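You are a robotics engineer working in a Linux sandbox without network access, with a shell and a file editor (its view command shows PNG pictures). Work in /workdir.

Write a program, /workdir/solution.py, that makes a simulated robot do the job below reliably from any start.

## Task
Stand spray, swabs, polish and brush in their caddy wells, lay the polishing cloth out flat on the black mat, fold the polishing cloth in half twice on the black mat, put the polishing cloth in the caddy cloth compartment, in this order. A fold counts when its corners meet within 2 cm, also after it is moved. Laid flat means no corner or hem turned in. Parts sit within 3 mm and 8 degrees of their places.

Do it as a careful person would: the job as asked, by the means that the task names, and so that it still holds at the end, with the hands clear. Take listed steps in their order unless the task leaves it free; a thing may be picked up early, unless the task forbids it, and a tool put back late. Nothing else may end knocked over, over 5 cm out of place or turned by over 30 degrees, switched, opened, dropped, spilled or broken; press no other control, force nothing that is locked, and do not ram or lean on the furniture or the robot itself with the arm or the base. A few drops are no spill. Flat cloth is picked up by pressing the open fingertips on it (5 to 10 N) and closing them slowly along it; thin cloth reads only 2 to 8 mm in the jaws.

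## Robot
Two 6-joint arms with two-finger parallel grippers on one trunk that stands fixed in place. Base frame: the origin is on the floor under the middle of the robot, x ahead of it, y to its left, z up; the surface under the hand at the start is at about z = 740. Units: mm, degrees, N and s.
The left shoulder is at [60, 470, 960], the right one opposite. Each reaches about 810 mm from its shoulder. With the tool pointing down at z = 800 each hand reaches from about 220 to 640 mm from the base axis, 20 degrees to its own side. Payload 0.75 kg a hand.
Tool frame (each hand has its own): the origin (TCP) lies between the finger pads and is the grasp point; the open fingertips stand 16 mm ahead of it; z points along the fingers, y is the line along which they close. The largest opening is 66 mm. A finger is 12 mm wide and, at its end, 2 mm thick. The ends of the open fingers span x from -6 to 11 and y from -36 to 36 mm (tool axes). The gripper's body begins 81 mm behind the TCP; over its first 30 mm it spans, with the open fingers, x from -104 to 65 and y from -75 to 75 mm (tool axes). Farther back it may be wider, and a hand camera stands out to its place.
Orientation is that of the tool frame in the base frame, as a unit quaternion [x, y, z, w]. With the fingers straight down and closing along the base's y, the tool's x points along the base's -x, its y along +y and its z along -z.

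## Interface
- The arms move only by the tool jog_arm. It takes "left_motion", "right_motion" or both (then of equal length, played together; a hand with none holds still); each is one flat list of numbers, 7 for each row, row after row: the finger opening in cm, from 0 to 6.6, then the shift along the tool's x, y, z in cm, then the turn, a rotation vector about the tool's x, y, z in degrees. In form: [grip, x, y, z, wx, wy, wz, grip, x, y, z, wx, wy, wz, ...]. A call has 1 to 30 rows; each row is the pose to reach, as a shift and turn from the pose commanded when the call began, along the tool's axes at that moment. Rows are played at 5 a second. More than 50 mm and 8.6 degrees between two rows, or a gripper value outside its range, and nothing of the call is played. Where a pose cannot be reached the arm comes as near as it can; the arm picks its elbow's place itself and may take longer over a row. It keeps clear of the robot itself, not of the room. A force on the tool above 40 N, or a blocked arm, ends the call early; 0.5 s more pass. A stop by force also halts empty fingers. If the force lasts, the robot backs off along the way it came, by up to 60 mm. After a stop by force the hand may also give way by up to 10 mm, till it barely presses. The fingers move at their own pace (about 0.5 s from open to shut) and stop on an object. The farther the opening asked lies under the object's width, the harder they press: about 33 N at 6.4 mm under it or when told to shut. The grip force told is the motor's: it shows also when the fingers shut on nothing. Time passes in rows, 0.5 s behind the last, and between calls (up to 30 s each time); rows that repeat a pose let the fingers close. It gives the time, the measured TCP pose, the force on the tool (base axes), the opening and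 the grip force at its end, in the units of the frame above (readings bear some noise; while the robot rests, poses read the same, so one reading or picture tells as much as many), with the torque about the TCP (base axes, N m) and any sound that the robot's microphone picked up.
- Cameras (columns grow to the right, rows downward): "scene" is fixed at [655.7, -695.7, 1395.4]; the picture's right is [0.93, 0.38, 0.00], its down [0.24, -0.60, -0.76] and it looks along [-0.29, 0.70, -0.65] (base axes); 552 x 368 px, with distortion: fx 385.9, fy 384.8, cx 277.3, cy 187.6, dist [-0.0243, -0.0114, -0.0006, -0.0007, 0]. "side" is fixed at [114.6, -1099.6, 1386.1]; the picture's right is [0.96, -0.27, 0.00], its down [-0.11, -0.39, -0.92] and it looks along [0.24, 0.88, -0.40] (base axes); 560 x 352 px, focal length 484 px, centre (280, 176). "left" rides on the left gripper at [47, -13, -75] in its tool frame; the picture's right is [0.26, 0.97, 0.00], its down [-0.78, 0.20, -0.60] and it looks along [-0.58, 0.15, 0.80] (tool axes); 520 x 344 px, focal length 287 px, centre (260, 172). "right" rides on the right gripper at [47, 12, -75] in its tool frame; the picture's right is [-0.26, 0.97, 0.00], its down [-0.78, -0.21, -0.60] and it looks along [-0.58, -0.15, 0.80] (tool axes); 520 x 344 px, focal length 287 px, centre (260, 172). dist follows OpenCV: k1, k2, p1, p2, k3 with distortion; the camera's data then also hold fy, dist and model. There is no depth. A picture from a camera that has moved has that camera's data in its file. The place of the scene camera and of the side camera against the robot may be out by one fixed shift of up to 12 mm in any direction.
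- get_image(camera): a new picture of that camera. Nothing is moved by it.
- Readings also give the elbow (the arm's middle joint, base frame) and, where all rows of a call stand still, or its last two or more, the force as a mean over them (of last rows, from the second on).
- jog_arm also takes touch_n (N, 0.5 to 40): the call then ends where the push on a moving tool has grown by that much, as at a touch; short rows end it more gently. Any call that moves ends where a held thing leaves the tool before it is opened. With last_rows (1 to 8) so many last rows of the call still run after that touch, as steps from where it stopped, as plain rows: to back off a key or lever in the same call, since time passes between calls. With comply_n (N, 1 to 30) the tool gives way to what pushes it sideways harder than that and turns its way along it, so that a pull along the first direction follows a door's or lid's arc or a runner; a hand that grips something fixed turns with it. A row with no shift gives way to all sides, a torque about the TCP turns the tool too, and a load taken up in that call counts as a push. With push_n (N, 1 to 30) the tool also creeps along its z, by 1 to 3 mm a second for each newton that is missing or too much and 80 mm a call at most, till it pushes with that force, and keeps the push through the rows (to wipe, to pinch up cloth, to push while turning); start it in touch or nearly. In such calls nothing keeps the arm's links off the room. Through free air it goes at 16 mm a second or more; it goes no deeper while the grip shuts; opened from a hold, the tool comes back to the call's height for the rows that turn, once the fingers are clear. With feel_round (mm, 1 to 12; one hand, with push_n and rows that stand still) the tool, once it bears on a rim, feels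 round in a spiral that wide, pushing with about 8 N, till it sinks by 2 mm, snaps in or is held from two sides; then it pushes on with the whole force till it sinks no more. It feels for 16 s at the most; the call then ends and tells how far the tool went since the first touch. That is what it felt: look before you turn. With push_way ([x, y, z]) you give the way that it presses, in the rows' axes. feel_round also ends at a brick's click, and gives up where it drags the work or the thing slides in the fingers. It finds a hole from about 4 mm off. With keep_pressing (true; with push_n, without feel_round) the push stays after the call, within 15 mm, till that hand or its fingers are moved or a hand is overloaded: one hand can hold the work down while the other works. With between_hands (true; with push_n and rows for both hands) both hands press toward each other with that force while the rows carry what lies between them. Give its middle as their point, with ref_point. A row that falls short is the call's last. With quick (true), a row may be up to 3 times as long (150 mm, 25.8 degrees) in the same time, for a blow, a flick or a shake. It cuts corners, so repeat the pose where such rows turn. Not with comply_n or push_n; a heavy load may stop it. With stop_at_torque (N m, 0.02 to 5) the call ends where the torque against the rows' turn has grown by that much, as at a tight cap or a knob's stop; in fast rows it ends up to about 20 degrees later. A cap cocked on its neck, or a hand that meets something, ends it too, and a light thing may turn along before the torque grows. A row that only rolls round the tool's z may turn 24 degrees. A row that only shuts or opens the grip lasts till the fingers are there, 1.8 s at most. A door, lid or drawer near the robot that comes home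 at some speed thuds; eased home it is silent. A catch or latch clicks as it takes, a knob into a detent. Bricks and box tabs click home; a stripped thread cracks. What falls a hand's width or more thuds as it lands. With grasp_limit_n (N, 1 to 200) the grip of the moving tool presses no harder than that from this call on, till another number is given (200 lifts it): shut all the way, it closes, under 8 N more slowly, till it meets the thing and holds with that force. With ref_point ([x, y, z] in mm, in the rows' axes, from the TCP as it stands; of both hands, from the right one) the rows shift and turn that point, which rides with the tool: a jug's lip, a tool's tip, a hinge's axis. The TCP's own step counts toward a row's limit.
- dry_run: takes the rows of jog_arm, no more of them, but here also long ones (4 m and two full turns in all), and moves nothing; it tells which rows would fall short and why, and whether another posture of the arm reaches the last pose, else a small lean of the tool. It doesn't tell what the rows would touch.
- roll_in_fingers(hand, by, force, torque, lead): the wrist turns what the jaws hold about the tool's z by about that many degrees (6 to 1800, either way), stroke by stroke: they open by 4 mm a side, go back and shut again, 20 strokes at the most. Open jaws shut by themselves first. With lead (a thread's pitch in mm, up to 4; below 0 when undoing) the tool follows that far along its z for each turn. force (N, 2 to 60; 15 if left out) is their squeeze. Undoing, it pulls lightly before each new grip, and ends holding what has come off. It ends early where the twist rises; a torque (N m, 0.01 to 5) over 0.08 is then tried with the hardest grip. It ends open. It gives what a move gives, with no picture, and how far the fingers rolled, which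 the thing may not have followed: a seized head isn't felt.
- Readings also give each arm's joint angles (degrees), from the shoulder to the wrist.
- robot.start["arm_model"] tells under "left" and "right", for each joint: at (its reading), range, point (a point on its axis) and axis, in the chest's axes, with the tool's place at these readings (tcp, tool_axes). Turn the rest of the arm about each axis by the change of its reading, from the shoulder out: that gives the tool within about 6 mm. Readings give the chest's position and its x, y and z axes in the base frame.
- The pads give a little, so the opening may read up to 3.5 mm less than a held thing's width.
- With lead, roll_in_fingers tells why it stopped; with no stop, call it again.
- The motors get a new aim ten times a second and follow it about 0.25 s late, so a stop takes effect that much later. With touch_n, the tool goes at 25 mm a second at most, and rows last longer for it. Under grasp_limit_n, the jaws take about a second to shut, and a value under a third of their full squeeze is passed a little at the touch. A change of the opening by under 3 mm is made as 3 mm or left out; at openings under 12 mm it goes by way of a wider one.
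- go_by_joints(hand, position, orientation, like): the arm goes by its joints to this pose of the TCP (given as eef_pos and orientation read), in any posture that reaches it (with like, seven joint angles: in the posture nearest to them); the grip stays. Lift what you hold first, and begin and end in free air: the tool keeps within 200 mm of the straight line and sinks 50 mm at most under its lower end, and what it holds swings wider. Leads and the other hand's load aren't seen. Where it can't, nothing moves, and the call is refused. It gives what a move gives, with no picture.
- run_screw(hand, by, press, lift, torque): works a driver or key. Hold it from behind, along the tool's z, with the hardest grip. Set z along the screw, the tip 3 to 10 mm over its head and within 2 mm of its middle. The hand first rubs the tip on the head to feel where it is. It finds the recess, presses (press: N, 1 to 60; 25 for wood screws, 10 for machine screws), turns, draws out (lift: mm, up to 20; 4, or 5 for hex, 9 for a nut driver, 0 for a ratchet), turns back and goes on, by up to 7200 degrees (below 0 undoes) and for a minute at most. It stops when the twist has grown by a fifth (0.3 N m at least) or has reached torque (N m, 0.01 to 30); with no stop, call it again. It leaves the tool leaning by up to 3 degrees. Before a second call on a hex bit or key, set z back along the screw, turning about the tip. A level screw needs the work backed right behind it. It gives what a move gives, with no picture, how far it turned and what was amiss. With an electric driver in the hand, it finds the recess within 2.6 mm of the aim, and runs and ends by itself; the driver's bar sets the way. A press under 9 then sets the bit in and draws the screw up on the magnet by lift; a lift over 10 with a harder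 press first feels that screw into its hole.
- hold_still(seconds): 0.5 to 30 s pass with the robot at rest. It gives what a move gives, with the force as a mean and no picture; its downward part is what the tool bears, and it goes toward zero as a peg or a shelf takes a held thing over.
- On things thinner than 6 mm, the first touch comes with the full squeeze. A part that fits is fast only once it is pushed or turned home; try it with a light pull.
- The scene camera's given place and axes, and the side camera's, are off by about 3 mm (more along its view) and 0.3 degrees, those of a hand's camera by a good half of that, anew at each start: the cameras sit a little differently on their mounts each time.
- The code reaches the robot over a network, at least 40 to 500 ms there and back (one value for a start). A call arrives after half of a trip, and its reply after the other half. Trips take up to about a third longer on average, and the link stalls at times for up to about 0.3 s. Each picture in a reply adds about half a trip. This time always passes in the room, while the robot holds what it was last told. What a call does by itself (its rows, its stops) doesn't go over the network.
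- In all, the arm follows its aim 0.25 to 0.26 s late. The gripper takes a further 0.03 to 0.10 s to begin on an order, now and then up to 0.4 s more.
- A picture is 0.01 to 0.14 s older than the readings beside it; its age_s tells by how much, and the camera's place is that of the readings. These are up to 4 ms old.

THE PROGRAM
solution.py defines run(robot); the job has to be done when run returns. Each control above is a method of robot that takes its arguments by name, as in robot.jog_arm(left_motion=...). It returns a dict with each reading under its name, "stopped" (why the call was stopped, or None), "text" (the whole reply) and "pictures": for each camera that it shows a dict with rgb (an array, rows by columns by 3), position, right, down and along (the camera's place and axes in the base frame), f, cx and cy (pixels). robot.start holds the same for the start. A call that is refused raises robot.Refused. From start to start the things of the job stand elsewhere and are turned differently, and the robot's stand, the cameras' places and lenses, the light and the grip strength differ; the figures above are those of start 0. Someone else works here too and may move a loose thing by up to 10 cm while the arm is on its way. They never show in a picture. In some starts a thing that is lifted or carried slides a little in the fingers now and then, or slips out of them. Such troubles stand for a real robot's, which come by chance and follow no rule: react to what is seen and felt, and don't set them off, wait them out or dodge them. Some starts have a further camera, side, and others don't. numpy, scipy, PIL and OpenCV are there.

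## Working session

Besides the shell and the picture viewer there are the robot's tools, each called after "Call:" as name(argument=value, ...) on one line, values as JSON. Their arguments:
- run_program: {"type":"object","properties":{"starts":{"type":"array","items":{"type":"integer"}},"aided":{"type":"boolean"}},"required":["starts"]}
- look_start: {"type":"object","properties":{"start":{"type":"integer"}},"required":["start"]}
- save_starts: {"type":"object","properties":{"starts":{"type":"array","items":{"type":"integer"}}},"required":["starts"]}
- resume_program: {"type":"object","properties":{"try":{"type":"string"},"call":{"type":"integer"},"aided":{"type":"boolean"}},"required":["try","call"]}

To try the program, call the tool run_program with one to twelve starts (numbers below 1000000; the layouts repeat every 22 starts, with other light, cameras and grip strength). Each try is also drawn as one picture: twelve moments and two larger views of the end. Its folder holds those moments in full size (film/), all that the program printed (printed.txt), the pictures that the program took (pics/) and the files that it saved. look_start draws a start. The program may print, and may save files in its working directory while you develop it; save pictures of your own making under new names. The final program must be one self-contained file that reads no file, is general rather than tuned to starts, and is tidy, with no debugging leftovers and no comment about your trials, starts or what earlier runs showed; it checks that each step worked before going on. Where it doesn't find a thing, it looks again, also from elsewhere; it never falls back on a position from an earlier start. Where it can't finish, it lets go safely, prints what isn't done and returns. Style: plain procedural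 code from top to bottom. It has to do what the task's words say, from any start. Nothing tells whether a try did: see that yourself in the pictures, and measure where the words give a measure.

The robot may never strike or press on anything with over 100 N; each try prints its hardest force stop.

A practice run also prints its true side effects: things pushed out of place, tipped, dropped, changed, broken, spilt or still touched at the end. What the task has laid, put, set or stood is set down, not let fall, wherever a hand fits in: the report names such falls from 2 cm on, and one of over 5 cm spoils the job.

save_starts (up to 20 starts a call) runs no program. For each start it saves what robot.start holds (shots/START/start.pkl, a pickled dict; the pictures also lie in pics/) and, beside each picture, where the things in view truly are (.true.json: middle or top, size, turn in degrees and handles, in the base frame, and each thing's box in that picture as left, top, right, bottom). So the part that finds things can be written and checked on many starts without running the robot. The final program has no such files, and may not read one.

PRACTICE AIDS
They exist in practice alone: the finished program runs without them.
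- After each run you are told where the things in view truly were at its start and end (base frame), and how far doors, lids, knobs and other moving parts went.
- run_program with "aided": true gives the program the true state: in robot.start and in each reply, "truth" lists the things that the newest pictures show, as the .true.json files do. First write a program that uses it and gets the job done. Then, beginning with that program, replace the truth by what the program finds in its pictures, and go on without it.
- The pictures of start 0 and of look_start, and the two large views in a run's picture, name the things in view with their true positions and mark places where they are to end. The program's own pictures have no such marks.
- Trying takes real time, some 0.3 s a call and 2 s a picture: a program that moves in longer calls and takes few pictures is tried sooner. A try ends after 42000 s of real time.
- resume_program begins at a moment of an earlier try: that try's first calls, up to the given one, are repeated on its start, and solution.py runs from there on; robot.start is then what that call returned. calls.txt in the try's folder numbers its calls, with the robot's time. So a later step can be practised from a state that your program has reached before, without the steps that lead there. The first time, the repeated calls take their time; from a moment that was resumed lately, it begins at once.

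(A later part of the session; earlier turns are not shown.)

```bash
cd /workdir && cat src/d_cloth.py
```

```text
# ---------------------------------------------------------------- spreading the cloth

# distance from the end, height and roll of the hands while they lay down what hangs from them
SPREAD_PATH = ((360, 285, 0), (265, 230, 0), (75, 45, 0), (0, 28, 0))
HALF_PATH = ((205, 160, 0), (145, 125, 0.2), (35, 25, 0.4), (0, 18, 0.6))
QUARTER_PATH = ((190, 155, 0.7), (145, 115, 0.7), (90, 68, 0.7), (35, 25, 0.5), (0, 18, 0.5))
HEM, INSET, ALONG_HEM = 5.0, 23.0, 8.0
ASKEW, BACKWARDS = 0.52, 3.17


def on_mat(x, y):
    """The place x behind the nearest line of the mat on which the hands work, and y left of its middle."""
    return from_frame(frame("mat"), (max(20 - MAT_HALF[0], 242 - frame("mat")[0]) + x, y))


def best_y():
    """How far left of the mat's middle both hands work best, with the fingers clear of the caddy."""
    return np.clip(-40 - frame("mat")[1], -25, 10)


def within_reach(hand, xy):
    outward = xy - SHOULDER[hand][:2]
    return xy - unit(outward) * max(norm(outward) - 565, 0)


def lies_on_mat(cloth):
    return (np.abs(to_frame(frame("mat"), cloth.edge)) < MAT_HALF + 4).all()


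def hem_end(corner, sign):
    """A corner as the end of the hem that leaves it anticlockwise (1) or clockwise (-1).

    Gives the point, and the headings along that hem and across it.
    """
    return corner.point, corner.bisector - sign * np.pi / 4, corner.bisector + sign * np.pi / 4


def pinch_place(point, along, across):
    """Where to pinch beside the end of a hem, and the yaws that close across the hem."""
    return point + ALONG_HEM * direction(along) + INSET * direction(across), [along, along + np.pi]


def pull(cloth, corner, end):
    """Draws a corner over the mat to the place end; tells whether a hand could reach it."""
    for hand, sign in product(("right", "left"), (1, -1)):
        goal = within_reach(hand, end)
        turn = np.clip(0.7 * wrap(frame("mat")[2] - 0.9 - corner.bisector), -0.8, 0.8)
        grips = best_grips({hand: grip_options(hand, *pinch_place(*hem_end(corner, sign)), turn, goal)})
        if grips:
            if pinch(cloth, grips, 35.0, 45, thickest=9):
                ends = {hand: (goal, grips[hand][1] + turn, 0.0)}
                carry([(between(grips, ends, share), 25, 0) for share in (0.3, 0.6, 1)], None, 100)
                smooth_out(ends, hem_end(corner, sign)[2] + turn)
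            return True
    return False


def make_hold(score, places, length, facing, crosswise=None, thickest=9.0):
    """Two places to lift the cloth by, anticlockwise, with the promise of laying it flat and the length between them.

    crosswise is the added cost of closing along the hem rather than across it; None rules that out.
    """
    crosswise = 0.4 if crosswise is None and not facing else crosswise
    return SimpleNamespace(score=score, places=places, length=length, facing=facing, crosswise=crosswise,
                           thickest=thickest)


def spread(cloth, hold, goal=None):
    """Lifts the cloth at two places and lays it out on the mat; returns the step's name, or None if out of reach.

    A hem that faces the robot stays on its side. Otherwise the hands go away from the robot, so that the
    corners that hang lowest come to lie where they are best reached.
    """
    yaw = frame("mat")[2] + (0 if hold.facing else 0.15)
    middle = on_mat(25, best_y()) if hold.facing else on_mat(max(275, 545 - on_mat(0, 0)[0]), best_y() + 20)
    middle, yaw = goal or (middle, yaw)
    for hands in (HANDS,) if hold.facing else (HANDS[::-1], HANDS):
        places, options, turns, corners = dict(zip(hands, hold.places)), {}, {}, {}
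        if abs(wrap(heading(places["left"][0] - places["right"][0]) - np.pi / 2)) > 1.75:
            continue
        for hand in HANDS:
            point, along, across = places[hand]
            corners[hand] = middle + SIGN[hand] * hold.length / 2 * direction(yaw + np.pi / 2)
            turns[hand] = wrap(yaw - SIGN[hand] * np.pi / 2 - along)
            options[hand] = grip_options(hand, *pinch_place(point, along, across), turns[hand], corners[hand])
            if hold.crosswise is not None:
                options[hand] += [(cost + hold.crosswise, grip) for cost, grip in
                                  grip_options(hand, *pinch_place(point, across, along), turns[hand], corners[hand])]
        grips = best_grips(options, 23.0, (160, 285))
        if grips:
            S.held = [grip[0] for grip in grips.values()]
            if not pinch(cloth, grips, 35.0, 45, thickest=hold.thickest):
                return "miss"
            ends = {hand: (from_frame(np.r_[corners[hand], turns[hand]], xy - places[hand][0]), start + turns[hand], 0)
                    for hand, (xy, start, _) in grips.items()}
            level = best_grips({hand: grip_options(hand, xy, [end]) for hand, (xy, end, _) in ends.items()})
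            way = yaw if hold.facing else yaw + np.pi
            drag_lay(grips, level or ends, way, SPREAD_PATH)
            if level:
                smooth_out(level, way)
            else:
                let_go(ends, yaw, roll=0.0)
            S.held = list(corners.values())
            return "spread" if hold.facing else "turn"
    return None


def find_holds(cloth, corners):
    """Pairs of places at which two hands might lift the cloth.

    Best are both ends of a hem, then a corner and a place along its hem, then any two tips far apart.
    """
    holds, count = [], len(cloth.edge)

    def add(weights, score, places, length):
        holds.extend(make_hold(weight * score, places, length, facing) for weight, facing in zip(weights, (True, False)))

    for a, b in permutations(corners, 2):
        arc, chord, places = (b.index - a.index) % count, norm(a.point - b.point), [hem_end(a, 1), hem_end(b, -1)]
        hem = np.exp(-((arc - SIDE + 8) / 40) ** 2) * ramp(chord, 130, 245) ** 2 * ramp(chord, SIDE + 20, SIDE + 8)
        add((1.6, 0.6), hem * a.quality * b.quality, places, SIDE - 3)
        if arc < count / 2 and chord > 180:
            add((0.006, 0.02), (chord / SIDE) ** 2 * (0.5 + a.quality + b.quality), places, min(chord - 15, 335))
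    for corner, sign, arc in product(corners, (1, -1), range(280, 160, -22)):
        run = cloth.edge[(corner.index + sign * np.arange(arc)) % count]
        along = heading(run[-30] - run[-1])
        place = (run[-1], along, along - sign * np.pi / 2)
        innermost = pinch_place(*place)[0] + 16 * direction(place[2])
        if cv2.pointPolygonTest(cloth.edge.astype(np.float32), tuple(innermost), True) > 4:
            score = corner.quality * (arc / 280) ** 2 * ramp(norm(run[-1] - run[0]) / arc, 0.88, 0.97)
            add((0.07, 0.25), score, [hem_end(corner, sign), place][::sign], arc)
    return [hold for hold in holds if hold.score > 0.001]


def side_hold(cloth, box, side, score, facing, deeper=0.0, **options):
    """A hold at the ends of the straight part of the outline's near (0) or far (2) side, or that much deeper."""
    along = heading(box.corners[side] - box.corners[side - 1])
    across = along + np.pi / 2
    run, off = to_frame(np.r_[box.corners[side], along], cloth.edge).T
    first, last = (cloth.edge[(sign * run - 4 * np.abs(off)).argmax()] + deeper * direction(across) for sign in (-1, 1))
    places = [(first, along, across), (last, along + np.pi, across)]
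    return make_hold(score, places, min(norm(last - first), SIDE) - 3, facing, **options)


def near_side_whole(box, most):
    return box.sides[::2].min() > SIDE - 18 and max(box.hollow, *box.dents[::3]) < most


def open_up(cloth, box, last, dice):
    """Takes one step with a cloth that does not lie flat; returns its name.

    The places that were held last count for less, as they did not lead to a flat cloth. A turn has
    brought fresh corners near, so the next step spreads the cloth from there.
    """
    corners = find_corners(cloth)
    for corner in corners:
        fresh = min([ramp(norm(corner.point - xy), 40, 100) for xy in S.held], default=1)
        corner.quality = (corner.quality + 0.05) * (0.3 + 0.7 * fresh) * dice.uniform(0.8, 1)
    corners.sort(key=lambda corner: -corner.quality)
    S.held = []
    dbg("corners", [(c.point, round(c.quality, 2), true_corner(c.point)) for c in corners if c.quality > 0.1 or true_corner(c.point)])
    for corner in [] if last else corners:
        end = on_mat(55, min(to_frame(frame("mat"), corner.point)[1] + 140, 120))
        inward = cloth.middle - corner.point
        if inward[0] > max(0.65 * norm(inward), 55) and pull(cloth, corner, end):
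            return "pull"
    holds = find_holds(cloth, corners)
    if last == "turn" and cloth.share > 0.6:
        holds.append(side_hold(cloth, box, 0, 0.08, True))
    elif last in ("draw", "iron") and cloth.share > 0.85:
        holds.append(side_hold(cloth, box, 0, 9, near_side_whole(box, 13) and dice.random() < 0.7))
    holds.sort(key=lambda hold: -hold.score * (0.02 if last == "turn" and not hold.facing else 1))
    for rank, hold in enumerate(holds):
        labels = [true_corner(place[0]) for place in hold.places]
        if step := spread(cloth, hold):
            dbg("hold", rank, hold.score, int(hold.length), labels)
            return step
    if any(pull(cloth, corner, on_mat(100, 0) + 0.3 * (corner.point - cloth.middle)) for corner in corners):
        return "pull"
    raise Unfinished("the cloth lies out of reach")


def draw_flat(cloth, box):
    """Draws the cloth away by its far corners, which unrolls the near hem; tells whether there was room for it."""
    _, right, left, _ = box.corners
    along = unit(left - right)
    away = np.array([along[1], -along[0]])
    depth, side = to_frame(np.r_[(left + right) / 2, heading(away)], cloth.edge).T
    near = (depth < -SIDE / 2) & (cloth.inward @ away > 0.6)
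    distance = np.clip(2 * (SIDE + depth[near].max()) + 20, 40, 110) if near.any() else 110
    x, y = to_frame(frame("mat"), (left + right) / 2)
    x = next(x for x in np.arange(min(x + distance, MAT_HALF[0] - 70), -400, -4)
             if norm(from_frame(frame("mat"), (x - SIDE / 2, best_y() + SIDE / 2)) - SHOULDER["left"][:2]) < 626)
    distance = x - to_frame(frame("mat"), (left + right) / 2)[0]
    y += np.clip(best_y() - y, -distance / 3, distance / 3)
    yaw = heading(away) + np.clip(wrap(frame("mat")[2] - heading(away)), -distance / 600, distance / 600)
    goal, now = np.r_[from_frame(frame("mat"), (x, y)), yaw], np.r_[(left + right) / 2, heading(away)]
    grips, shifts = {}, {}
    for hand, back in product(HANDS, range(110, 10, -8)):
        place = np.array([-back, SIGN[hand] * (norm(left - right) / 2 - 14)])
        start, end = from_frame(now, place), from_frame(goal, place + [0, SIGN[hand] * (SIDE - norm(left - right)) / 2])
        options = grip_options(hand, end, [heading(end - SHOULDER[hand][:2])])
        if options and options[0][1][2] < 0.65 and reachable(hand, *tip_pose((start, *options[0][1][1:]))):
            grips[hand], shifts[hand] = (start, *options[0][1][1:]), end - start
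    dbg("draw_flat", distance, {hand: (to_frame(now, grips[hand][0]), shifts[hand]) for hand in grips})
    if distance < 25 or len(grips) < 2:
        return False
    goals = hover(cloth, grips, 0.0, 60)
    if goals:
        touch_down(goals, 4.0)
        move({hand: [(aim(hand)[0] + at(shifts[hand], 0), aim(hand)[1])] for hand in HANDS}, 30)
        rise({hand: (p + at(shifts[hand], 0), axes) for hand, (p, axes) in goals.items()}, 28, 20)
        S.held = [xy + distance * away for xy in S.held]
    return True


def iron(cloth, box, right, stretch, sweep):
    """Presses on the ends of the diagonal from the near (0) or far (1) right corner, and draws them apart.

    With stretch this takes out the creases between them; without, it only pulls the cloth square.
    On its way to the far corner the fingertip sweeps outward over this distance, to lay it down if it stands up.
    """
    diagonals = norm(box.tips[:2] - box.tips[2:])
    out = unit(box.tips[right + 2] - box.tips[right])
    options = {hand: [] for hand in HANDS}
    for hand, inset in product(HANDS, (9,) if stretch else (9, 25, 45)):
        xy = box.tips[right + 1 + SIGN[hand]] - inset * SIGN[hand] * out
        end = xy + (20 if stretch else 4) * SIGN[hand] * out
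        options[hand] += [(cost + inset, (xy, *grip[1:]))
                          for cost, grip in grip_options(hand, end, [heading(xy - SHOULDER[hand][:2])])[:2]]
    grips = best_grips(options)
    goals = grips and hover(cloth, grips, 0.0, 60)
    if goals:
        ways = {hand: SIGN[hand] * at(out, 0) for hand in HANDS}
        if sweep:
            inner = {hand: (p - sweep * (hand == HANDS[right]) * ways[hand], axes) for hand, (p, axes) in goals.items()}
            move({hand: [(p + 35 * UP, axes)] for hand, (p, axes) in inner.items()})
            lower(inner)
            move({hand: [goal] for hand, goal in goals.items()}, 25)
            settle(goals, 2.5, 2)
        touch_down(goals, 8.0 if stretch else 4.0)
        distance = 22 if stretch else max(diagonals[1 - right] - diagonals[right], 0) / 4 + 1.5
        if stretch:
            move({hand: [(aim(hand)[0] + distance * ways[hand], aim(hand)[1])] for hand in HANDS}, 12)
        else:
            slide({hand: (pose(hand)[0] + distance * ways[hand], None) for hand in HANDS}, ways)
        S.reading = S.robot.hold_still(seconds=2)
        dbg("ironed", right, stretch, sweep, mism())
        rise({hand: (p + distance * ways[hand], axes) for hand, (p, axes) in goals.items()}, 28, 20)
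        S.ironed.append(right)
    return bool(grips)


def is_flat(cloth, box, slack):
    """No corner or hem is turned in, and no side falls short by more than slack."""
    return (cloth.share > 0.94 and box.hollow < 10 and box.dents.max() < 12 and box.sides.min() > SIDE - slack
            and lies_on_mat(cloth))


def flatten(cloth, box, history):
    """Takes one step with a cloth that lies nearly flat; returns its name, or None if none is of use."""
    recent = list(takewhile(lambda step: step in ("draw", "iron"), history[::-1]))
    S.ironed = S.ironed if "iron" in recent else []
    far_side_whole = box.sides[1] > SIDE - 28 and box.dents[1:3].max() < (24 if "turn" in history else 12)
    if cloth.share > 0.8 and far_side_whole and not (near_side_whole(box, 9) and lies_on_mat(cloth)):
        if recent.count("draw") < 2 and draw_flat(cloth, box):
            return "draw"
    if cloth.share < 0.92 or box.dents[::3].max() > 14 or box.dents.max() > 24 or recent.count("iron") > 3:
        return None
    diagonals = norm(box.tips[:2] - box.tips[2:])
    slack = (box.sides.min() < SIDE - 14 or box.hollow > 10 or box.dents.max() > 12
             or diagonals.argmin() not in S.ironed and diagonals.min() < SIDE * np.sqrt(2) - 12)
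    creased, shorter = "turn" in history or "unfold" in history, diagonals.argmin()
    for right in (1 - shorter, shorter):
        sweep = 45 * (S.ironed.count(right) < creased + int(box.dents[2 - right] > 12))
        stretch = right == shorter and slack and S.ironed.count(right) < 2
        if stretch and iron(cloth, box, right, True, sweep):
            return "iron"
        if (sweep or right == shorter and np.ptp(diagonals) > V['square']) and iron(cloth, box, right, False, sweep):
            return "iron"
    return None


# ---------------------------------------------------------------- folding and stowing the cloth

def line_grips(line, insets, end, across_end, stretch=0.0):
    """Grips at the ends of a fold's line (left end first), and the same grips with the line's middle at end."""
    across = heading(line[0] - line[1])
    turn = wrap(across_end - across)
    places = {hand: xy - SIGN[hand] * inset * direction(across) for hand, xy, inset in zip(HANDS, line, insets)}
    span = norm(places["left"] - places["right"]) + stretch
    ends = {hand: end + SIGN[hand] * span / 2 * direction(across_end) for hand in HANDS}
    grips = best_grips({hand: grip_options(hand, places[hand], [across, across + np.pi], turn, ends[hand])
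                        for hand in HANDS}, 24.0)
    return grips, grips and {hand: (ends[hand], yaw + turn, lean * (hand == "left"))
                             for hand, (_, yaw, lean) in grips.items()}


def fold_first(cloth, box):
    """The spine is laid askew, so that both hands reach the ends of the next fold's line."""
    near_right, far_right, far_left, near_left = box.corners
    way = frame("mat")[2] - ASKEW
    creased = np.sign(np.mean([(xy - cloth.middle) @ direction(box.yaw) for xy in S.held] or [0]))
    line = [(near + far) / 2 + creased * 0.35 * np.clip(296 - side, 0, 12) * unit(far - near)
            for near, far, side in ((near_left, far_left, box.sides[2]), (near_right, far_right, box.sides[0]))]
    dbg("line", creased, box.sides)
    end = on_mat(np.clip(410 - on_mat(0, 0)[0], 135, 150), np.clip(-50 - frame("mat")[1], -24, -12)) - SIDE / 4 * direction(way)
    grips, ends = line_grips(line, (HEM, HEM), end, way + np.pi / 2)
    if grips and pinch(cloth, grips, 34.0, 170):
        drag_lay(grips, ends, way, HALF_PATH)
        let_go(ends, way, roll=0.6)
        S.held, S.hem_way = [grip[0] for grip in ends.values()], way
    return bool(grips)


def fold_second(cloth, box):
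    """The left hand takes the spine and the right hand both layers of the open edge; returns the step's name."""
    near_right, far_right, far_left, near_left = box.corners
    spine, hem = (near_left + near_right) / 2, (far_left + far_right) / 2 + unit(far_left - far_right)
    end = on_mat(max(150, 400 - on_mat(0, 0)[0]), np.clip(-45 - frame("mat")[1], -60, 80))
    grips, ends = line_grips([spine, hem], (V['spine'], V['inset']), end, BACKWARDS - np.pi / 2, V["wide"])
    if not grips:
        return None
    if not pinch_both_layers(cloth, grips):
        return "slip"
    dbg("half", [grip_width(hand) for hand in HANDS], snap("left") and "", mism())
    drag_lay(grips, ends, BACKWARDS, QUARTER_PATH)
    snap("left"); snap("right")
    let_go(ends, BACKWARDS, roll=0.5)
    S.held = [grip[0] for grip in ends.values()]
    return "fold2"


def unfold(cloth, box, folds, misses):
    """Opens the last fold again: spreads the cloth from the free hem of its top layer. Returns the step's name.

    Two layers in the jaws would stay folded, so after such a miss the hands pinch deeper and the other way round.
    """
    facing = direction(box.yaw)[0] < 0.4
    deeper = 12.5 * ((folds == 2) + 2 * (not facing) + misses)
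    hold = side_hold(cloth, box, 2, 9, facing, deeper, crosswise=0.8 * (-1) ** misses,
                     thickest=2.95 if folds == 1 and misses < 2 else 9.0)
    goal = (on_mat(14 + deeper, np.clip(40 - frame("mat")[1], 0, 105)), -0.24) if folds == 2 else None
    step = spread(cloth, hold, goal)
    dbg("TRY unfold", facing, deeper, int(hold.length), step)
    if step == "spread" and folds == 2:
        S.hem_way, step = goal[1] - np.pi / 2, "unfold"
    return step


def trail(points, towards):
    """The headings that a cloth takes up while it is drawn along these points."""
    headings = [towards]
    for step in np.diff(points, axis=0):
        headings.append(headings[-1] + norm(step) / 140 * np.sin(heading(step) - headings[-1]))
    return np.array(headings)


def stow(cloth, box):
    """Takes the folded cloth by its closed corner and draws it over the wall into the compartment."""
    closed, _, loose, _ = box.corners
    towards, final = heading(closed - loose), frame("caddy")[2] + np.pi / 4
    inner, force, height = 30.0, 4.0, 42.0
    opening, inward = inner + 10, -direction(towards)
    xy = closed + (inner - opening / 2) * inward
    start = closed + inner * inward
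    end = from_frame(frame("caddy"), COMPARTMENT + [78, 84] - 0.5 * inner)
    routes = []
    for x, y in product(range(-150, -20, 10), range(-160, -20, 20)):
        via = from_frame(frame("caddy"), (x, y))
        points = np.r_[np.linspace(start, via, 9), np.linspace(via, end, 9)[1:]]
        headings = trail(points, towards)
        routes.append((300 * abs(headings[-1] - final) + norm(via - start) + norm(end - via), points, headings))
    _, points, headings = min(routes, key=lambda route: route[0])
    dbg("route", to_frame(frame("caddy"), points[[0, 8, 16]]).ravel(), np.degrees(headings[[0, 8, 16]] - final))
    grips = best_grips({"left": grip_options("left", xy, [towards - np.pi / 2], final - towards, end)})
    if grips and pinch(cloth, grips, opening, 100, force, 9, at(inward, 0)):
        _, yaw, lean = grips["left"]
        ends = {"left": (end, yaw + final - towards, 0.0)}
        carry([({"left": (point, yaw + now - towards, lean * max(1 - k / 6, 0))}, height, 0.4 * ramp(k, 8, 13))
               for k, (point, now) in enumerate(zip(points, headings))], final, 60)
        dbg("lay", grip_width("left"), mism())
        let_go(ends, final, 16, 0.4)
    return bool(grips)


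def is_half(cloth, box):
    return 0.44 < cloth.share < 0.56 and box.depth < 158 and 280 < box.width < 310 and box.dents.max() < 13


def is_quarter(cloth, box):
    return 0.235 < cloth.share < 0.29 and max(box.depth, box.width) < 164.5 and box.dents[2] < 10 and box.dents.max() < 18


def in_compartment(cloth):
    dbg("in_compartment", to_frame(frame("caddy"), cloth.middle) - COMPARTMENT, (to_frame(frame("caddy"), cloth.edge) - COMPARTMENT).min(0), (to_frame(frame("caddy"), cloth.edge) - COMPARTMENT).max(0))
    return (np.abs(to_frame(frame("caddy"), cloth.middle) - COMPARTMENT) < 45).all()


def fold_and_stow_cloth():
    """Looks at the cloth, takes the step that its shape calls for, and looks again."""
    folds, history, dice = 0, [], np.random.default_rng(0)
    S.held, S.ironed, S.hem_way = [], [], frame("mat")[2] - ASKEW
    for _ in range(V["steps"]):
        park(*HANDS)
        loosen("caddy", 3, 0.02)
        cloth = see_cloth()
        if not cloth:
            raise Unfinished("the cloth was not found")
        folds = min(folds, 0 if cloth.share > 0.7 else 1 if cloth.share > 0.38 else 2)
        box = fit_box(cloth, (frame("mat")[2], S.hem_way, BACKWARDS)[folds])
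        misses = len(list(takewhile(lambda step: step == "miss", history[::-1])))
        last = history[-1 - misses] if len(history) > misses else None
        report(history, cloth, box); checkpoint(str(len(history)), history=history, folds=folds)
        if stop_here(history, cloth, box) or folds == 2 and in_compartment(cloth):
            return
        if last != "turn" and (step := flatten(cloth, box, history)):
            folds = 0
        elif last != "turn" and is_flat(cloth, box, 19) and fold_first(cloth, box):
            folds, step = 1, "fold1"
        elif folds and "fold1" in history[-2:] and not misses and is_half(cloth, box) and history.count("fold1") > V["redo1"] and (step := fold_second(cloth, box)):
            folds = 2
        elif folds == 2 and is_quarter(cloth, box) and history.count("fold2") > V["redo"] and stow(cloth, box):
            step = "stow"
        elif folds and misses < 4 and (step := unfold(cloth, box, folds, misses)):
            folds *= step in ("miss", "unfold")
        else:
            folds, step = 0, open_up(cloth, fit_box(cloth, frame("mat")[2]), last, dice)
        history.append(step)
    raise Unfinished("the cloth is not folded and stowed")
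```

```bash
cd /workdir && cat src/c_hands.py src/c_see.py
```

```text
# ---------------------------------------------------------------- handling cloth
# A grip is the place of the fingertips on the table with the tool's yaw and lean: (xy, yaw, lean).

# balls that enclose a hand: middle in the tool's frame, and radius
HAND_BALLS = np.array([(-80, 0, -112, 30), (0, -40, -95, 34), (0, 40, -95, 34), (45, 0, -85, 20),
                       (0, 0, -150, 45), (0, 0, -200, 45), (0, 0, -40, 26)], float)
PLATFORM_FRONT, PLATFORM_TOP = 173.0, 848.0
SIGN = {"left": 1, "right": -1}


def hand_gap(first, second):
    a, b = (p + HAND_BALLS[:, :3] @ axes.T for p, axes in (first, second))
    return (norm(a[:, None] - b) - HAND_BALLS[:, 3] - HAND_BALLS[:, 3:]).min()


def room_between(goals):
    """The free room between the hands at their (position, axes), both truly and as the robot reads them."""
    return min(hand_gap(*goals.values()), hand_gap(*(as_read(hand, *goal) for hand, goal in goals.items())))


def tip_pose(grip, height=0.0):
    """The tool pose whose lowest fingertip edge is this high over the grip's place."""
    xy, yaw, lean = grip
    axes = tool_axes(yaw, lean)
    return at(xy, TABLE + height) - TIP * axes[:, 2] - np.interp(lean, [-0.15, 0.15], [-6, 9]) * axes[:, 0], axes


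def clear_of_room(p, axes, lowest=CADDY_TOP):
    """The hand's body keeps off the robot's platform and the caddy, and elsewhere well above lowest."""
    middles, radii = p + HAND_BALLS[:-1, :3] @ axes.T, HAND_BALLS[:-1, 3:]
    over_caddy = (np.abs(to_frame(frame("caddy"), middles)) < CADDY_HALF + radii).all(1)
    x, _, z = (middles - radii).T
    return (z > np.where(x < PLATFORM_FRONT, PLATFORM_TOP, np.where(over_caddy, CADDY_TOP, lowest) + 12)).all()


def grip_options(hand, xy, yaws, turn=0.0, end=None):
    """The grips at a place that the hand reaches and can then turn on its way to end, each with a cost."""
    outward = heading(xy - SHOULDER[hand][:2])
    later = outward if end is None else heading(end - SHOULDER[hand][:2])
    options = []
    for yaw in outward + wrap(np.asarray(yaws) - outward):
        twist = max(abs(yaw - outward), abs(yaw + turn - later))
        for lean in np.radians(np.arange(-28, 41, 4)) if twist < 2.6 else []:
            poses = [tip_pose((xy, yaw, lean), height) for height in (0, 50)]
            if all(reachable(hand, *goal) for goal in poses) and clear_of_room(*poses[0]):
                options.append((abs(lean) + lean ** 2 + 0.05 * twist ** 2, (xy, yaw, lean)))
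    return sorted(options, key=lambda option: option[0])


def best_grips(options, room=17.0, heights=()):
    """The cheapest grips of one or two hands that leave this room between them, also at these heights, or None."""
    for choice in sorted(product(*options.values()), key=lambda choice: sum(cost for cost, _ in choice)):
        grips = {hand: grip for hand, (_, grip) in zip(options, choice)}
        poses = ({hand: air_pose(hand, grip, height) if height else tip_pose(grip) for hand, grip in grips.items()}
                 for height in (0, *heights))
        if len(grips) == 1 or all(room_between(goals) > room for goals in poses):
            return grips
    return None


def tipped(axes, way, angle):
    """Tips the fingers towards the heading way."""
    return rot(angle * np.array([np.sin(way), -np.cos(way), 0])) @ axes


def air_pose(hand, grip, height, way=None, roll=0.0):
    """Holds the fingertips over a grip's place, tipped towards the heading way by roll, or as reach demands."""
    p, axes = tip_pose(grip, height)
    tip, outward = p + TIP * axes[:, 2], heading(p - SHOULDER[hand])
    way = outward if way is None else way
    limits = -0.6, max(0.6, roll + 0.1)
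    tips = (tipped(tipped(axes, way, np.clip(angle, *limits)), outward, abs(angle - np.clip(angle, *limits)))
            for angle in sorted(np.arange(-1.48, 1.5, 0.04), key=lambda angle: abs(angle - roll)))
    poses = ((tip - TIP * option[:, 2], option) for option in tips)
    return next((goal for goal in poses if reachable(hand, *goal) and (height > 60 or clear_of_room(*goal, TABLE))), (p, axes))


def shifted(grips, shift):
    return {hand: (xy + shift, yaw, lean) for hand, (xy, yaw, lean) in grips.items()}


def between(first, last, share):
    """Grips part of the way from first to last; the line between two hands turns rather than shortens."""
    middles = [np.mean([grip[0] for grip in grips.values()], 0) for grips in (first, last)]
    grips = {}
    for hand in first:
        a, b = first[hand][0] - middles[0], last[hand][0] - middles[1]
        arm = direction(heading(a) + share * wrap(heading(b) - heading(a))) * (norm(a) + share * (norm(b) - norm(a)))
        grips[hand] = (middles[0] + share * (middles[1] - middles[0]) + arm,
                       *(u + share * (v - u) for u, v in zip(first[hand][1:], last[hand][1:])))
    return grips


def lower(goals, slope=UP):
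    """Takes the hands down a slope to their (position, axes) while working off the sideways error."""
    drop = max(pose(hand)[0][2] - goal[0][2] for hand, goal in goals.items())
    for height in np.linspace(drop, 0, int(max(drop, 0) / 7) + 2)[1:]:
        for hand in goals:
            rebase(hand, 0.7, 0.4)
        move({hand: [(p + height * slope, axes)] for hand, (p, axes) in goals.items()}, 45 * norm(slope))


def press(hand, force):
    """Presses the fingertips down; they stay pressed until the hand is moved."""
    play({hand: [(*aim(hand), S.opening[hand])] * 10}, push_n=force,
         push_way=[float(v) for v in -S.command[hand][1][2]])


def work_fingers(hands, opening, force, anchor=np.zeros(3)):
    """Slowly takes the pressing fingertips to an opening; the finger on the side of anchor stays where it is."""
    for _ in range(3):
        count = int(max(abs(grip_width(hand) - opening) for hand in hands) / 4.5) + 2
        rows = {hand: [(aim(hand)[0] + anchor * (grip_width(hand) - width) / 2, aim(hand)[1], width)
                       for width in [*np.linspace(grip_width(hand), opening, count)[1:], opening]] for hand in hands}
        if not play(rows, **({"push_n": force} if force else {})):
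            break


def hover(cloth, grips, opening, radius):
    """Brings the fingertips over their places, after a look at the outline within a radius of each.

    Returns the poses just above the cloth, or None if it is no longer there.
    """
    move({hand: [air_pose(hand, grip, 170), air_pose(hand, grip, 115)] for hand, grip in grips.items()},
         openings={hand: opening for hand in grips})
    shifts = {hand: sight_shift(look(hand), cloth, grip[0], radius) for hand, grip in grips.items()}
    dbg("shifts", shifts)
    if any(shift is None for shift in shifts.values()):
        return None
    goals = {hand: tip_pose((xy + shifts[hand], yaw, lean), 6) for hand, (xy, yaw, lean) in grips.items()}
    move({hand: [(p + 35 * UP, axes)] for hand, (p, axes) in goals.items()})
    return goals


def touch_down(goals, force):
    lower(goals)
    for hand in goals if force else []:
        press(hand, force)
    dbg("pressed", {hand: (pose(hand)[0] - goals[hand][0], S.opening[hand] and snap(hand) and "") for hand in goals})


def rise(goals, height, speed=40.0):
    """Lifts pressing hands off the table, to this height above their (position, axes)."""
    move({hand: [(aim(hand)[0] + height * UP, aim(hand)[1])] for hand in goals}, speed)
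    for hand in goals:
        rebase(hand, 0.8, 0.3)
    move({hand: [(p + height * UP, axes)] for hand, (p, axes) in goals.items()}, speed)


def put_back(goals, opening):
    """Sets down what the fingers have caught, and spreads it out again."""
    lower(goals)
    work_fingers(goals, 16.0, 0)
    for hand in goals:
        press(hand, 6.0)
    work_fingers(goals, opening, 6.0)
    rise(goals, 28)


def pinch(cloth, grips, opening, radius, force=7.0, thickest=5.0, anchor=np.zeros(3)):
    """Presses the open fingertips on the cloth and closes them along it; tells whether every hand holds it."""
    def holds(most):
        return all(0.7 < grip_width(hand) < most for hand in grips)

    goals = hover(cloth, grips, opening, radius)
    if not goals:
        return False
    touch_down(goals, force)
    work_fingers(grips, 0.0, force, anchor)
    goals = {hand: (p + anchor * opening / 2, axes) for hand, (p, axes) in goals.items()}
    if max(map(grip_width, grips)) > thickest:
        dbg("thick", [grip_width(hand) for hand in grips])
        play({hand: [(*aim(hand), 0.0)] * 10 for hand in grips})
    dbg("shut", [grip_width(hand) for hand in grips])
    if holds(thickest + 1):
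        rise(goals, 28)
    if holds(thickest):
        return True
    dbg("TRY put back", [grip_width(hand) for hand in grips], mism())
    put_back(goals, opening + 10)
    return False


def plan_ridge(first, last):
    """The left hand's pose over its grip first that lets the right hand come nearest, and that one's grips up to last."""
    (spine, left_yaw, _), (hem, yaw, _) = first, last
    way = at(unit(hem - spine), 0)
    tip = at(spine, TABLE + V["H"]) + 3 * way
    leaned = [rot(roll * way) @ tipped(tool_axes(left_yaw), heading(way), angle)
              for roll, angle in product((0, 0.15, -0.15, 0.3), np.arange(0.8, 0.2, -0.04))]
    raised = [(tip - TIP * axes[:, 2], axes) for axes in leaned]
    raised = [goal for goal in raised if reachable("left", *goal) and clear_of_room(*goal, TABLE)]

    def beside(lefts, xy):
        return next(((left, grip) for (_, grip), left in product(grip_options("right", xy, [yaw]), lefts)
                     if room_between({"left": left, "right": tip_pose(grip, V["h"] + V["lift"])}) > V["room"]), None)

    for xy in np.linspace(spine + V["near"] * way[:2], hem, 16):
        if choice := beside(raised, xy):
            return choice[0], [found[1] for xy in np.linspace(xy, hem, V["count"])[:-1] if (found := beside(choice[:1], xy))] + [last]
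    return tip_pose(first, V["H"]), [last]


def pinch_both_layers(cloth, grips):
    """The left hand lifts a spine into a ridge, and the right hand carries this on, pinch by pinch, to the open edge.

    So both layers bend at the same place. Tells whether both hands hold.
    """
    goals = hover(cloth, grips, V["first"], 170)
    if not goals:
        return False
    seen = {hand: shifted(grips, (goals[hand][0] - tip_pose(grips[hand])[0])[:2])[hand] for hand in HANDS}
    raised, stations = plan_ridge(*seen.values())
    go("right", aim("right")[0] + 25 * at(unit(seen["right"][0] - seen["left"][0]), 0.4))
    left = {"left": goals["left"]}
    touch_down(left, 6.0)
    work_fingers(left, 0.0, 6.0)
    dbg("shut", grip_width("left"))
    if not 0.7 < grip_width("left") < 9.5:
        put_back(left, V["first"] + 6)
        return False
    rise(left, V["H"] - 6)
    go("left", *raised, 40)
    settle({"left": raised}, 2.5, 2)
    dbg("TRY tip", int(np.degrees(np.arccos(-raised[1][2, 2]))), [int(norm(xy - seen["left"][0])) for xy, _, lean in stations], mism())
    for height in (V["h"], V["h"] - 4):
        p, axes = tip_pose(stations[0], height + V["lift"] + 2)
        go("right", p - 26 * axes[:, 2], axes, 80, V["open"])
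        for grip in stations:
            right = {"right": tip_pose(grip, height)}
            go("right", *tip_pose(grip, height + V["lift"] + 2), 60)
            lower(right)
            settle(right)
            dbg("air", pose("right")[0] - right["right"][0], snap("right") and "")
            work_fingers(right, 0.0 if grip is stations[-1] else V["shut"], 0)
            dbg("step", grip_width("right"), snap("right") and "", mism())
            if grip is stations[-1]: dbg("TRY walk", grip_width("right"), mism())
            if grip is stations[-1] and 2.7 < grip_width("right") < 9.5:
                return True
            rise(right, V["lift"])
            work_fingers(right, V["open"], 0)
        go("right", *tip_pose(stations[-1], 55), 60)
    put_back(left, 62.0)
    return False


def slide(goals, ways):
    """Slides the pressing fingertips along level ways until they have truly got to their (position, axes)."""
    for _ in range(6):
        gaps = {hand: max((p - pose(hand)[0]) @ ways[hand], 0) for hand, (p, _) in goals.items()}
        if max(gaps.values()) < 1.2:
            break
        move({hand: [(aim(hand)[0] + gap * ways[hand], aim(hand)[1])] for hand, gap in gaps.items()}, 15)


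def carry(stations, way, speed):
    """Takes the holding hands through stations of (grips, height, roll towards the heading way)."""
    move({hand: [air_pose(hand, grips[hand], height, way, roll) for grips, height, roll in stations]
          for hand in stations[0][0]}, speed)
    for hand in stations[0][0]:
        rebase(hand, 0.5, 0.3)


def drag_lay(grips, ends, way, path):
    """Lifts pinched cloth till it hangs, and lays it out behind the hands as they come back against the heading way.

    The path holds their distances from the ends, their heights and their rolls.
    """
    reach, top, _ = path[0]
    above = shifted(ends, min(reach, 210) * direction(way))
    carry([(grips, top / 2, 0), (grips, top, 0)], way, 90)
    carry([(between(grips, above, share), top, 0) for share in (0.25, 0.5, 0.75, 1)], way, 90)
    for index, (distance, height, roll) in enumerate(path):
        distance = next((d for d in range(distance, distance - 60, -10) if all(
            reachable(hand, *air_pose(hand, grip, height, way)) for hand, grip in shifted(ends, d * direction(way)).items())), distance)
        carry([(shifted(ends, distance * direction(way)), height, roll)], way, 80)
        if index == 0:
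            S.reading = S.robot.hold_still(seconds=1)
        if index in (0, len(path) - 1): dbg("hang" if index == 0 else "lay", [grip_width(hand) for hand in grips], mism(way))


def let_go(ends, way, height=7.0, roll=0.35):
    """Lowers the pinched cloth, opens the fingers and draws them back."""
    goals = {hand: air_pose(hand, grip, height, way, roll) for hand, grip in ends.items()}
    lower(goals)
    work_fingers(ends, 24.0, 0)
    backs = {hand: 30 * axes[:, 2] * reachable(hand, p - 20 * axes[:, 2], axes) for hand, (p, axes) in goals.items()}
    move({hand: [(at(p - backs[hand], p[2] + 42), axes)] for hand, (p, axes) in goals.items()}, 60)


def smooth_out(ends, inward):
    """Sets a pinched hem down and spreads it out.

    The fingertips land moving towards the heading inward, so that the hem stays behind instead of turning under.
    """
    sweep = 14 * at(direction(inward), 0)
    goals = {hand: tip_pose(grip, 5.0) for hand, grip in shifted(ends, sweep[:2]).items()}
    lower(goals, UP - sweep / 22)
    work_fingers(ends, 16.0, 0)
    for hand in ends:
        press(hand, 6.0)
    dbg("down", mism())
    work_fingers(ends, 56.0, 6.0)
    rise(goals, 50, 80)


# ---------------------------------------------------------------- seeing the cloth

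SIDE = 298.0
CELL = 1.5


def cloth_colour(view):
    """How much each pixel looks like the light blue cloth, also where it has a pale sheen or is overexposed."""
    r, g, b = np.moveaxis(view.rgb / view.light[..., None], -1, 0)
    blue = np.maximum(ramp(b - r, 0.12, 0.42), ramp(b - r, 0.1, 0.2) * ramp(view.light, 150, 190))
    glare = ramp(view.raw[..., 2] * 1.0, 235, 250) * ramp(view.raw[..., 1] * 1.0 - view.raw[..., 0], 10, 25)
    return np.maximum(blue * ramp(b - g, -0.05, 0.05) * ramp(g - r, 0.03, 0.13), glare)


def cloth_layers(views, xy, z):
    """For each view, how cloth-coloured these points look; nan where it does not see them."""
    layers = []
    for view in views:
        pixels = project(view, at(xy, z))
        layers.append(np.where(sample(view.free, pixels) > 0.99, sample(cloth_colour(view), pixels), np.nan))
    return np.array(layers)


def map_cloth(views, z=TABLE + 2):
    """The anticlockwise outline, in steps of 1 mm, of what all views show as cloth at this height, or None."""
    grid = table_grid(frame("mat")[:2] + [20, 60], (380, 440), CELL)
    shown = (np.nan_to_num(np.fmin.reduce(cloth_layers(views, grid, z))) > 0.5).astype(np.uint8)
    for operation, size in ((cv2.MORPH_OPEN, 3), (cv2.MORPH_CLOSE, 5)):
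        shown = cv2.morphologyEx(shown, operation, np.ones((size, size), np.uint8))
    contours = cv2.findContours(shown, cv2.RETR_EXTERNAL, cv2.CHAIN_APPROX_NONE)[0]
    contour = max(contours, key=cv2.contourArea, default=None)
    if contour is None or cv2.contourArea(contour) * CELL ** 2 < 3000:
        return None
    edge = gaussian_filter1d(grid[contour[:, 0, 1], contour[:, 0, 0]], 1.2, axis=0, mode="wrap")
    if cv2.contourArea(edge.astype(np.float32), True) < 0:
        edge = edge[::-1]
    length = np.r_[0, np.cumsum(norm(np.diff(edge, axis=0)))]
    edge = np.stack([np.interp(np.arange(length[-1]), length, column) for column in edge.T], -1)
    inward = unit(np.roll(edge, -2, 0) - np.roll(edge, 2, 0))[:, ::-1] * [-1, 1]
    edge -= CELL / 2 * inward
    moments = cv2.moments(edge.astype(np.float32))
    unseen = np.isnan(cloth_layers(views, edge - 5 * inward, z)).all(0)
    return SimpleNamespace(views=views, edge=edge, inward=inward, unseen=edge[unseen], share=moments["m00"] / SIDE ** 2,
                           middle=np.array([moments["m10"], moments["m01"]]) / moments["m00"])


def see_cloth():
    """Maps the cloth with both hands' cameras, and looks again where its outline leaves their sight."""
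    cloth = map_cloth([snap("scene")])
    guess, spread, views = cloth.middle if cloth else frame("mat")[:2], 70.0, []
    for _ in range(3):
        for hand in HANDS:
            across = direction(heading(guess - SHOULDER[hand][:2]) + np.pi / 2)
            for shift in (-spread, spread):
                views.append(calibrate(snap_at(hand, at(guess + shift * across, TABLE), 400, row=0.05)))
            park(hand)
        cloth = map_cloth(views)
        if cloth and len(cloth.unseen) < 8:
            break
        guess, spread = (cloth.unseen.mean(0), spread) if cloth else (frame("mat")[:2], 2 * spread)
    return cloth


def sight_shift(view, cloth, point, radius):
    """How far the outline round a point lies from where it was mapped; None if it is no longer there."""
    near = norm(cloth.edge - point) < radius
    lines = cloth.edge[near, None] + cloth.inward[near, None] * np.arange(-11.75, 12, 0.5)[:, None]
    profiles = cloth_layers([view], lines, TABLE + 2)[0]
    seen = np.isfinite(profiles).all(1)
    found = seen & (profiles[:, :3].mean(1) < 0.3) & (profiles[:, -3:].mean(1) > 0.7)
    dbg("sight_shift", view.name, near.sum(), seen.sum(), found.sum())
    if found.sum() < 0.3 * seen.sum():
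        return None
    normals, depths = cloth.inward[near][found], 12 - 0.5 * (profiles[found] > 0.5).sum(1)
    return np.linalg.solve(normals.T @ normals + 8 * np.eye(2), normals.T @ depths)


def fit_line(points):
    """A point on the line through these points, and its direction from the first to the last."""
    middle = points.mean(0)
    along = np.linalg.svd(points - middle, full_matrices=False)[2][0]
    return middle, along * np.sign(along @ (points[-1] - points[0]))


def crossing(first, second):
    (a, u), (b, v) = first, second
    return a + u * np.linalg.lstsq(np.c_[u, -v], b - a, rcond=None)[0][0]


def fit_box(cloth, way):
    """The outline as a four-sided figure, seen along about the heading way.

    Gives the least rectangle's yaw, depth and width; the corners (near right, far right, far left, near left),
    the outline's tips next to them, how far these fall short and the distance from each tip to the next;
    and the depth of the outline's deepest hollow.
    """
    middle, _, angle = cv2.minAreaRect(cloth.edge.astype(np.float32))
    yaw = way + wrap(4 * (np.radians(angle) - way)) / 4
    local = to_frame(np.r_[middle, yaw], cloth.edge)
    half = np.abs(local).max(0)
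    nearest = np.c_[half + local, half - local].argmin(1)
    lines = []
    for side in range(4):
        points = cloth.edge[nearest == side]
        kept = points if len(points) > 20 else cloth.edge
        for _ in range(4):
            a, u = fit_line(kept)
            off = np.abs((kept - a) @ [u[1], -u[0]])
            kept = kept[off <= np.percentile(off, 88)]
        lines.append((a, u))
    corners = np.array([crossing(lines[side], lines[(side + 1) % 4]) for side in range(4)])
    tips = cloth.edge[(cloth.edge @ direction(yaw + np.radians([-135, -45, 45, 135]))).argmax(0)]
    hull = cv2.convexHull(cloth.edge.astype(np.float32))
    return SimpleNamespace(yaw=yaw, depth=2 * half[0], width=2 * half[1], corners=corners, tips=tips,
                           dents=norm(cloth.edge[:, None] - corners).min(0), sides=norm(np.roll(tips, -1, 0) - tips),
                           hollow=max(cv2.pointPolygonTest(hull, tuple(point), True) for point in cloth.edge[::3]))


def find_corners(cloth):
    """The points of the outline, each with how much it looks like one of the cloth's own corners lying flat."""
    edge, count = cloth.edge, len(cloth.edge)
    ahead, behind = unit(np.roll(edge, -18, 0) - edge), unit(edge - np.roll(edge, 18, 0))
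    bend = np.arctan2(behind[:, 0] * ahead[:, 1] - behind[:, 1] * ahead[:, 0], (ahead * behind).sum(1))
    disc = table_grid((0, 0), (12, 12), 1.0).reshape(-1, 2)
    disc = disc[norm(disc) < 12]
    corners = []
    for i in np.flatnonzero((bend > 0.45) & (bend == maximum_filter1d(bend, 31, mode="wrap"))):
        lines = [fit_line(edge[(i + sign * np.arange(5, 26)) % count]) for sign in (1, -1)]
        point = crossing(*lines) if norm(crossing(*lines) - edge[i]) < 10 else edge[i]
        angle, bisector = np.arccos(np.clip(lines[0][1] @ lines[1][1], -1, 1)), unit(lines[0][1] + lines[1][1])
        inside = unit(disc) @ bisector > np.cos(angle / 2)
        wrong = np.abs(cloth_layers(cloth.views, point + disc, TABLE + 2) - inside).mean(1)
        wrong = wrong[np.isfinite(wrong)].mean() if np.isfinite(wrong).any() else 0.2
        quality = 1 / (1 + ((angle - np.pi / 2) / 0.35) ** 2) / (1 + (wrong / 0.1) ** 3)
        corners.append(SimpleNamespace(index=i, point=point, bisector=heading(bisector), quality=quality))
    return corners
```

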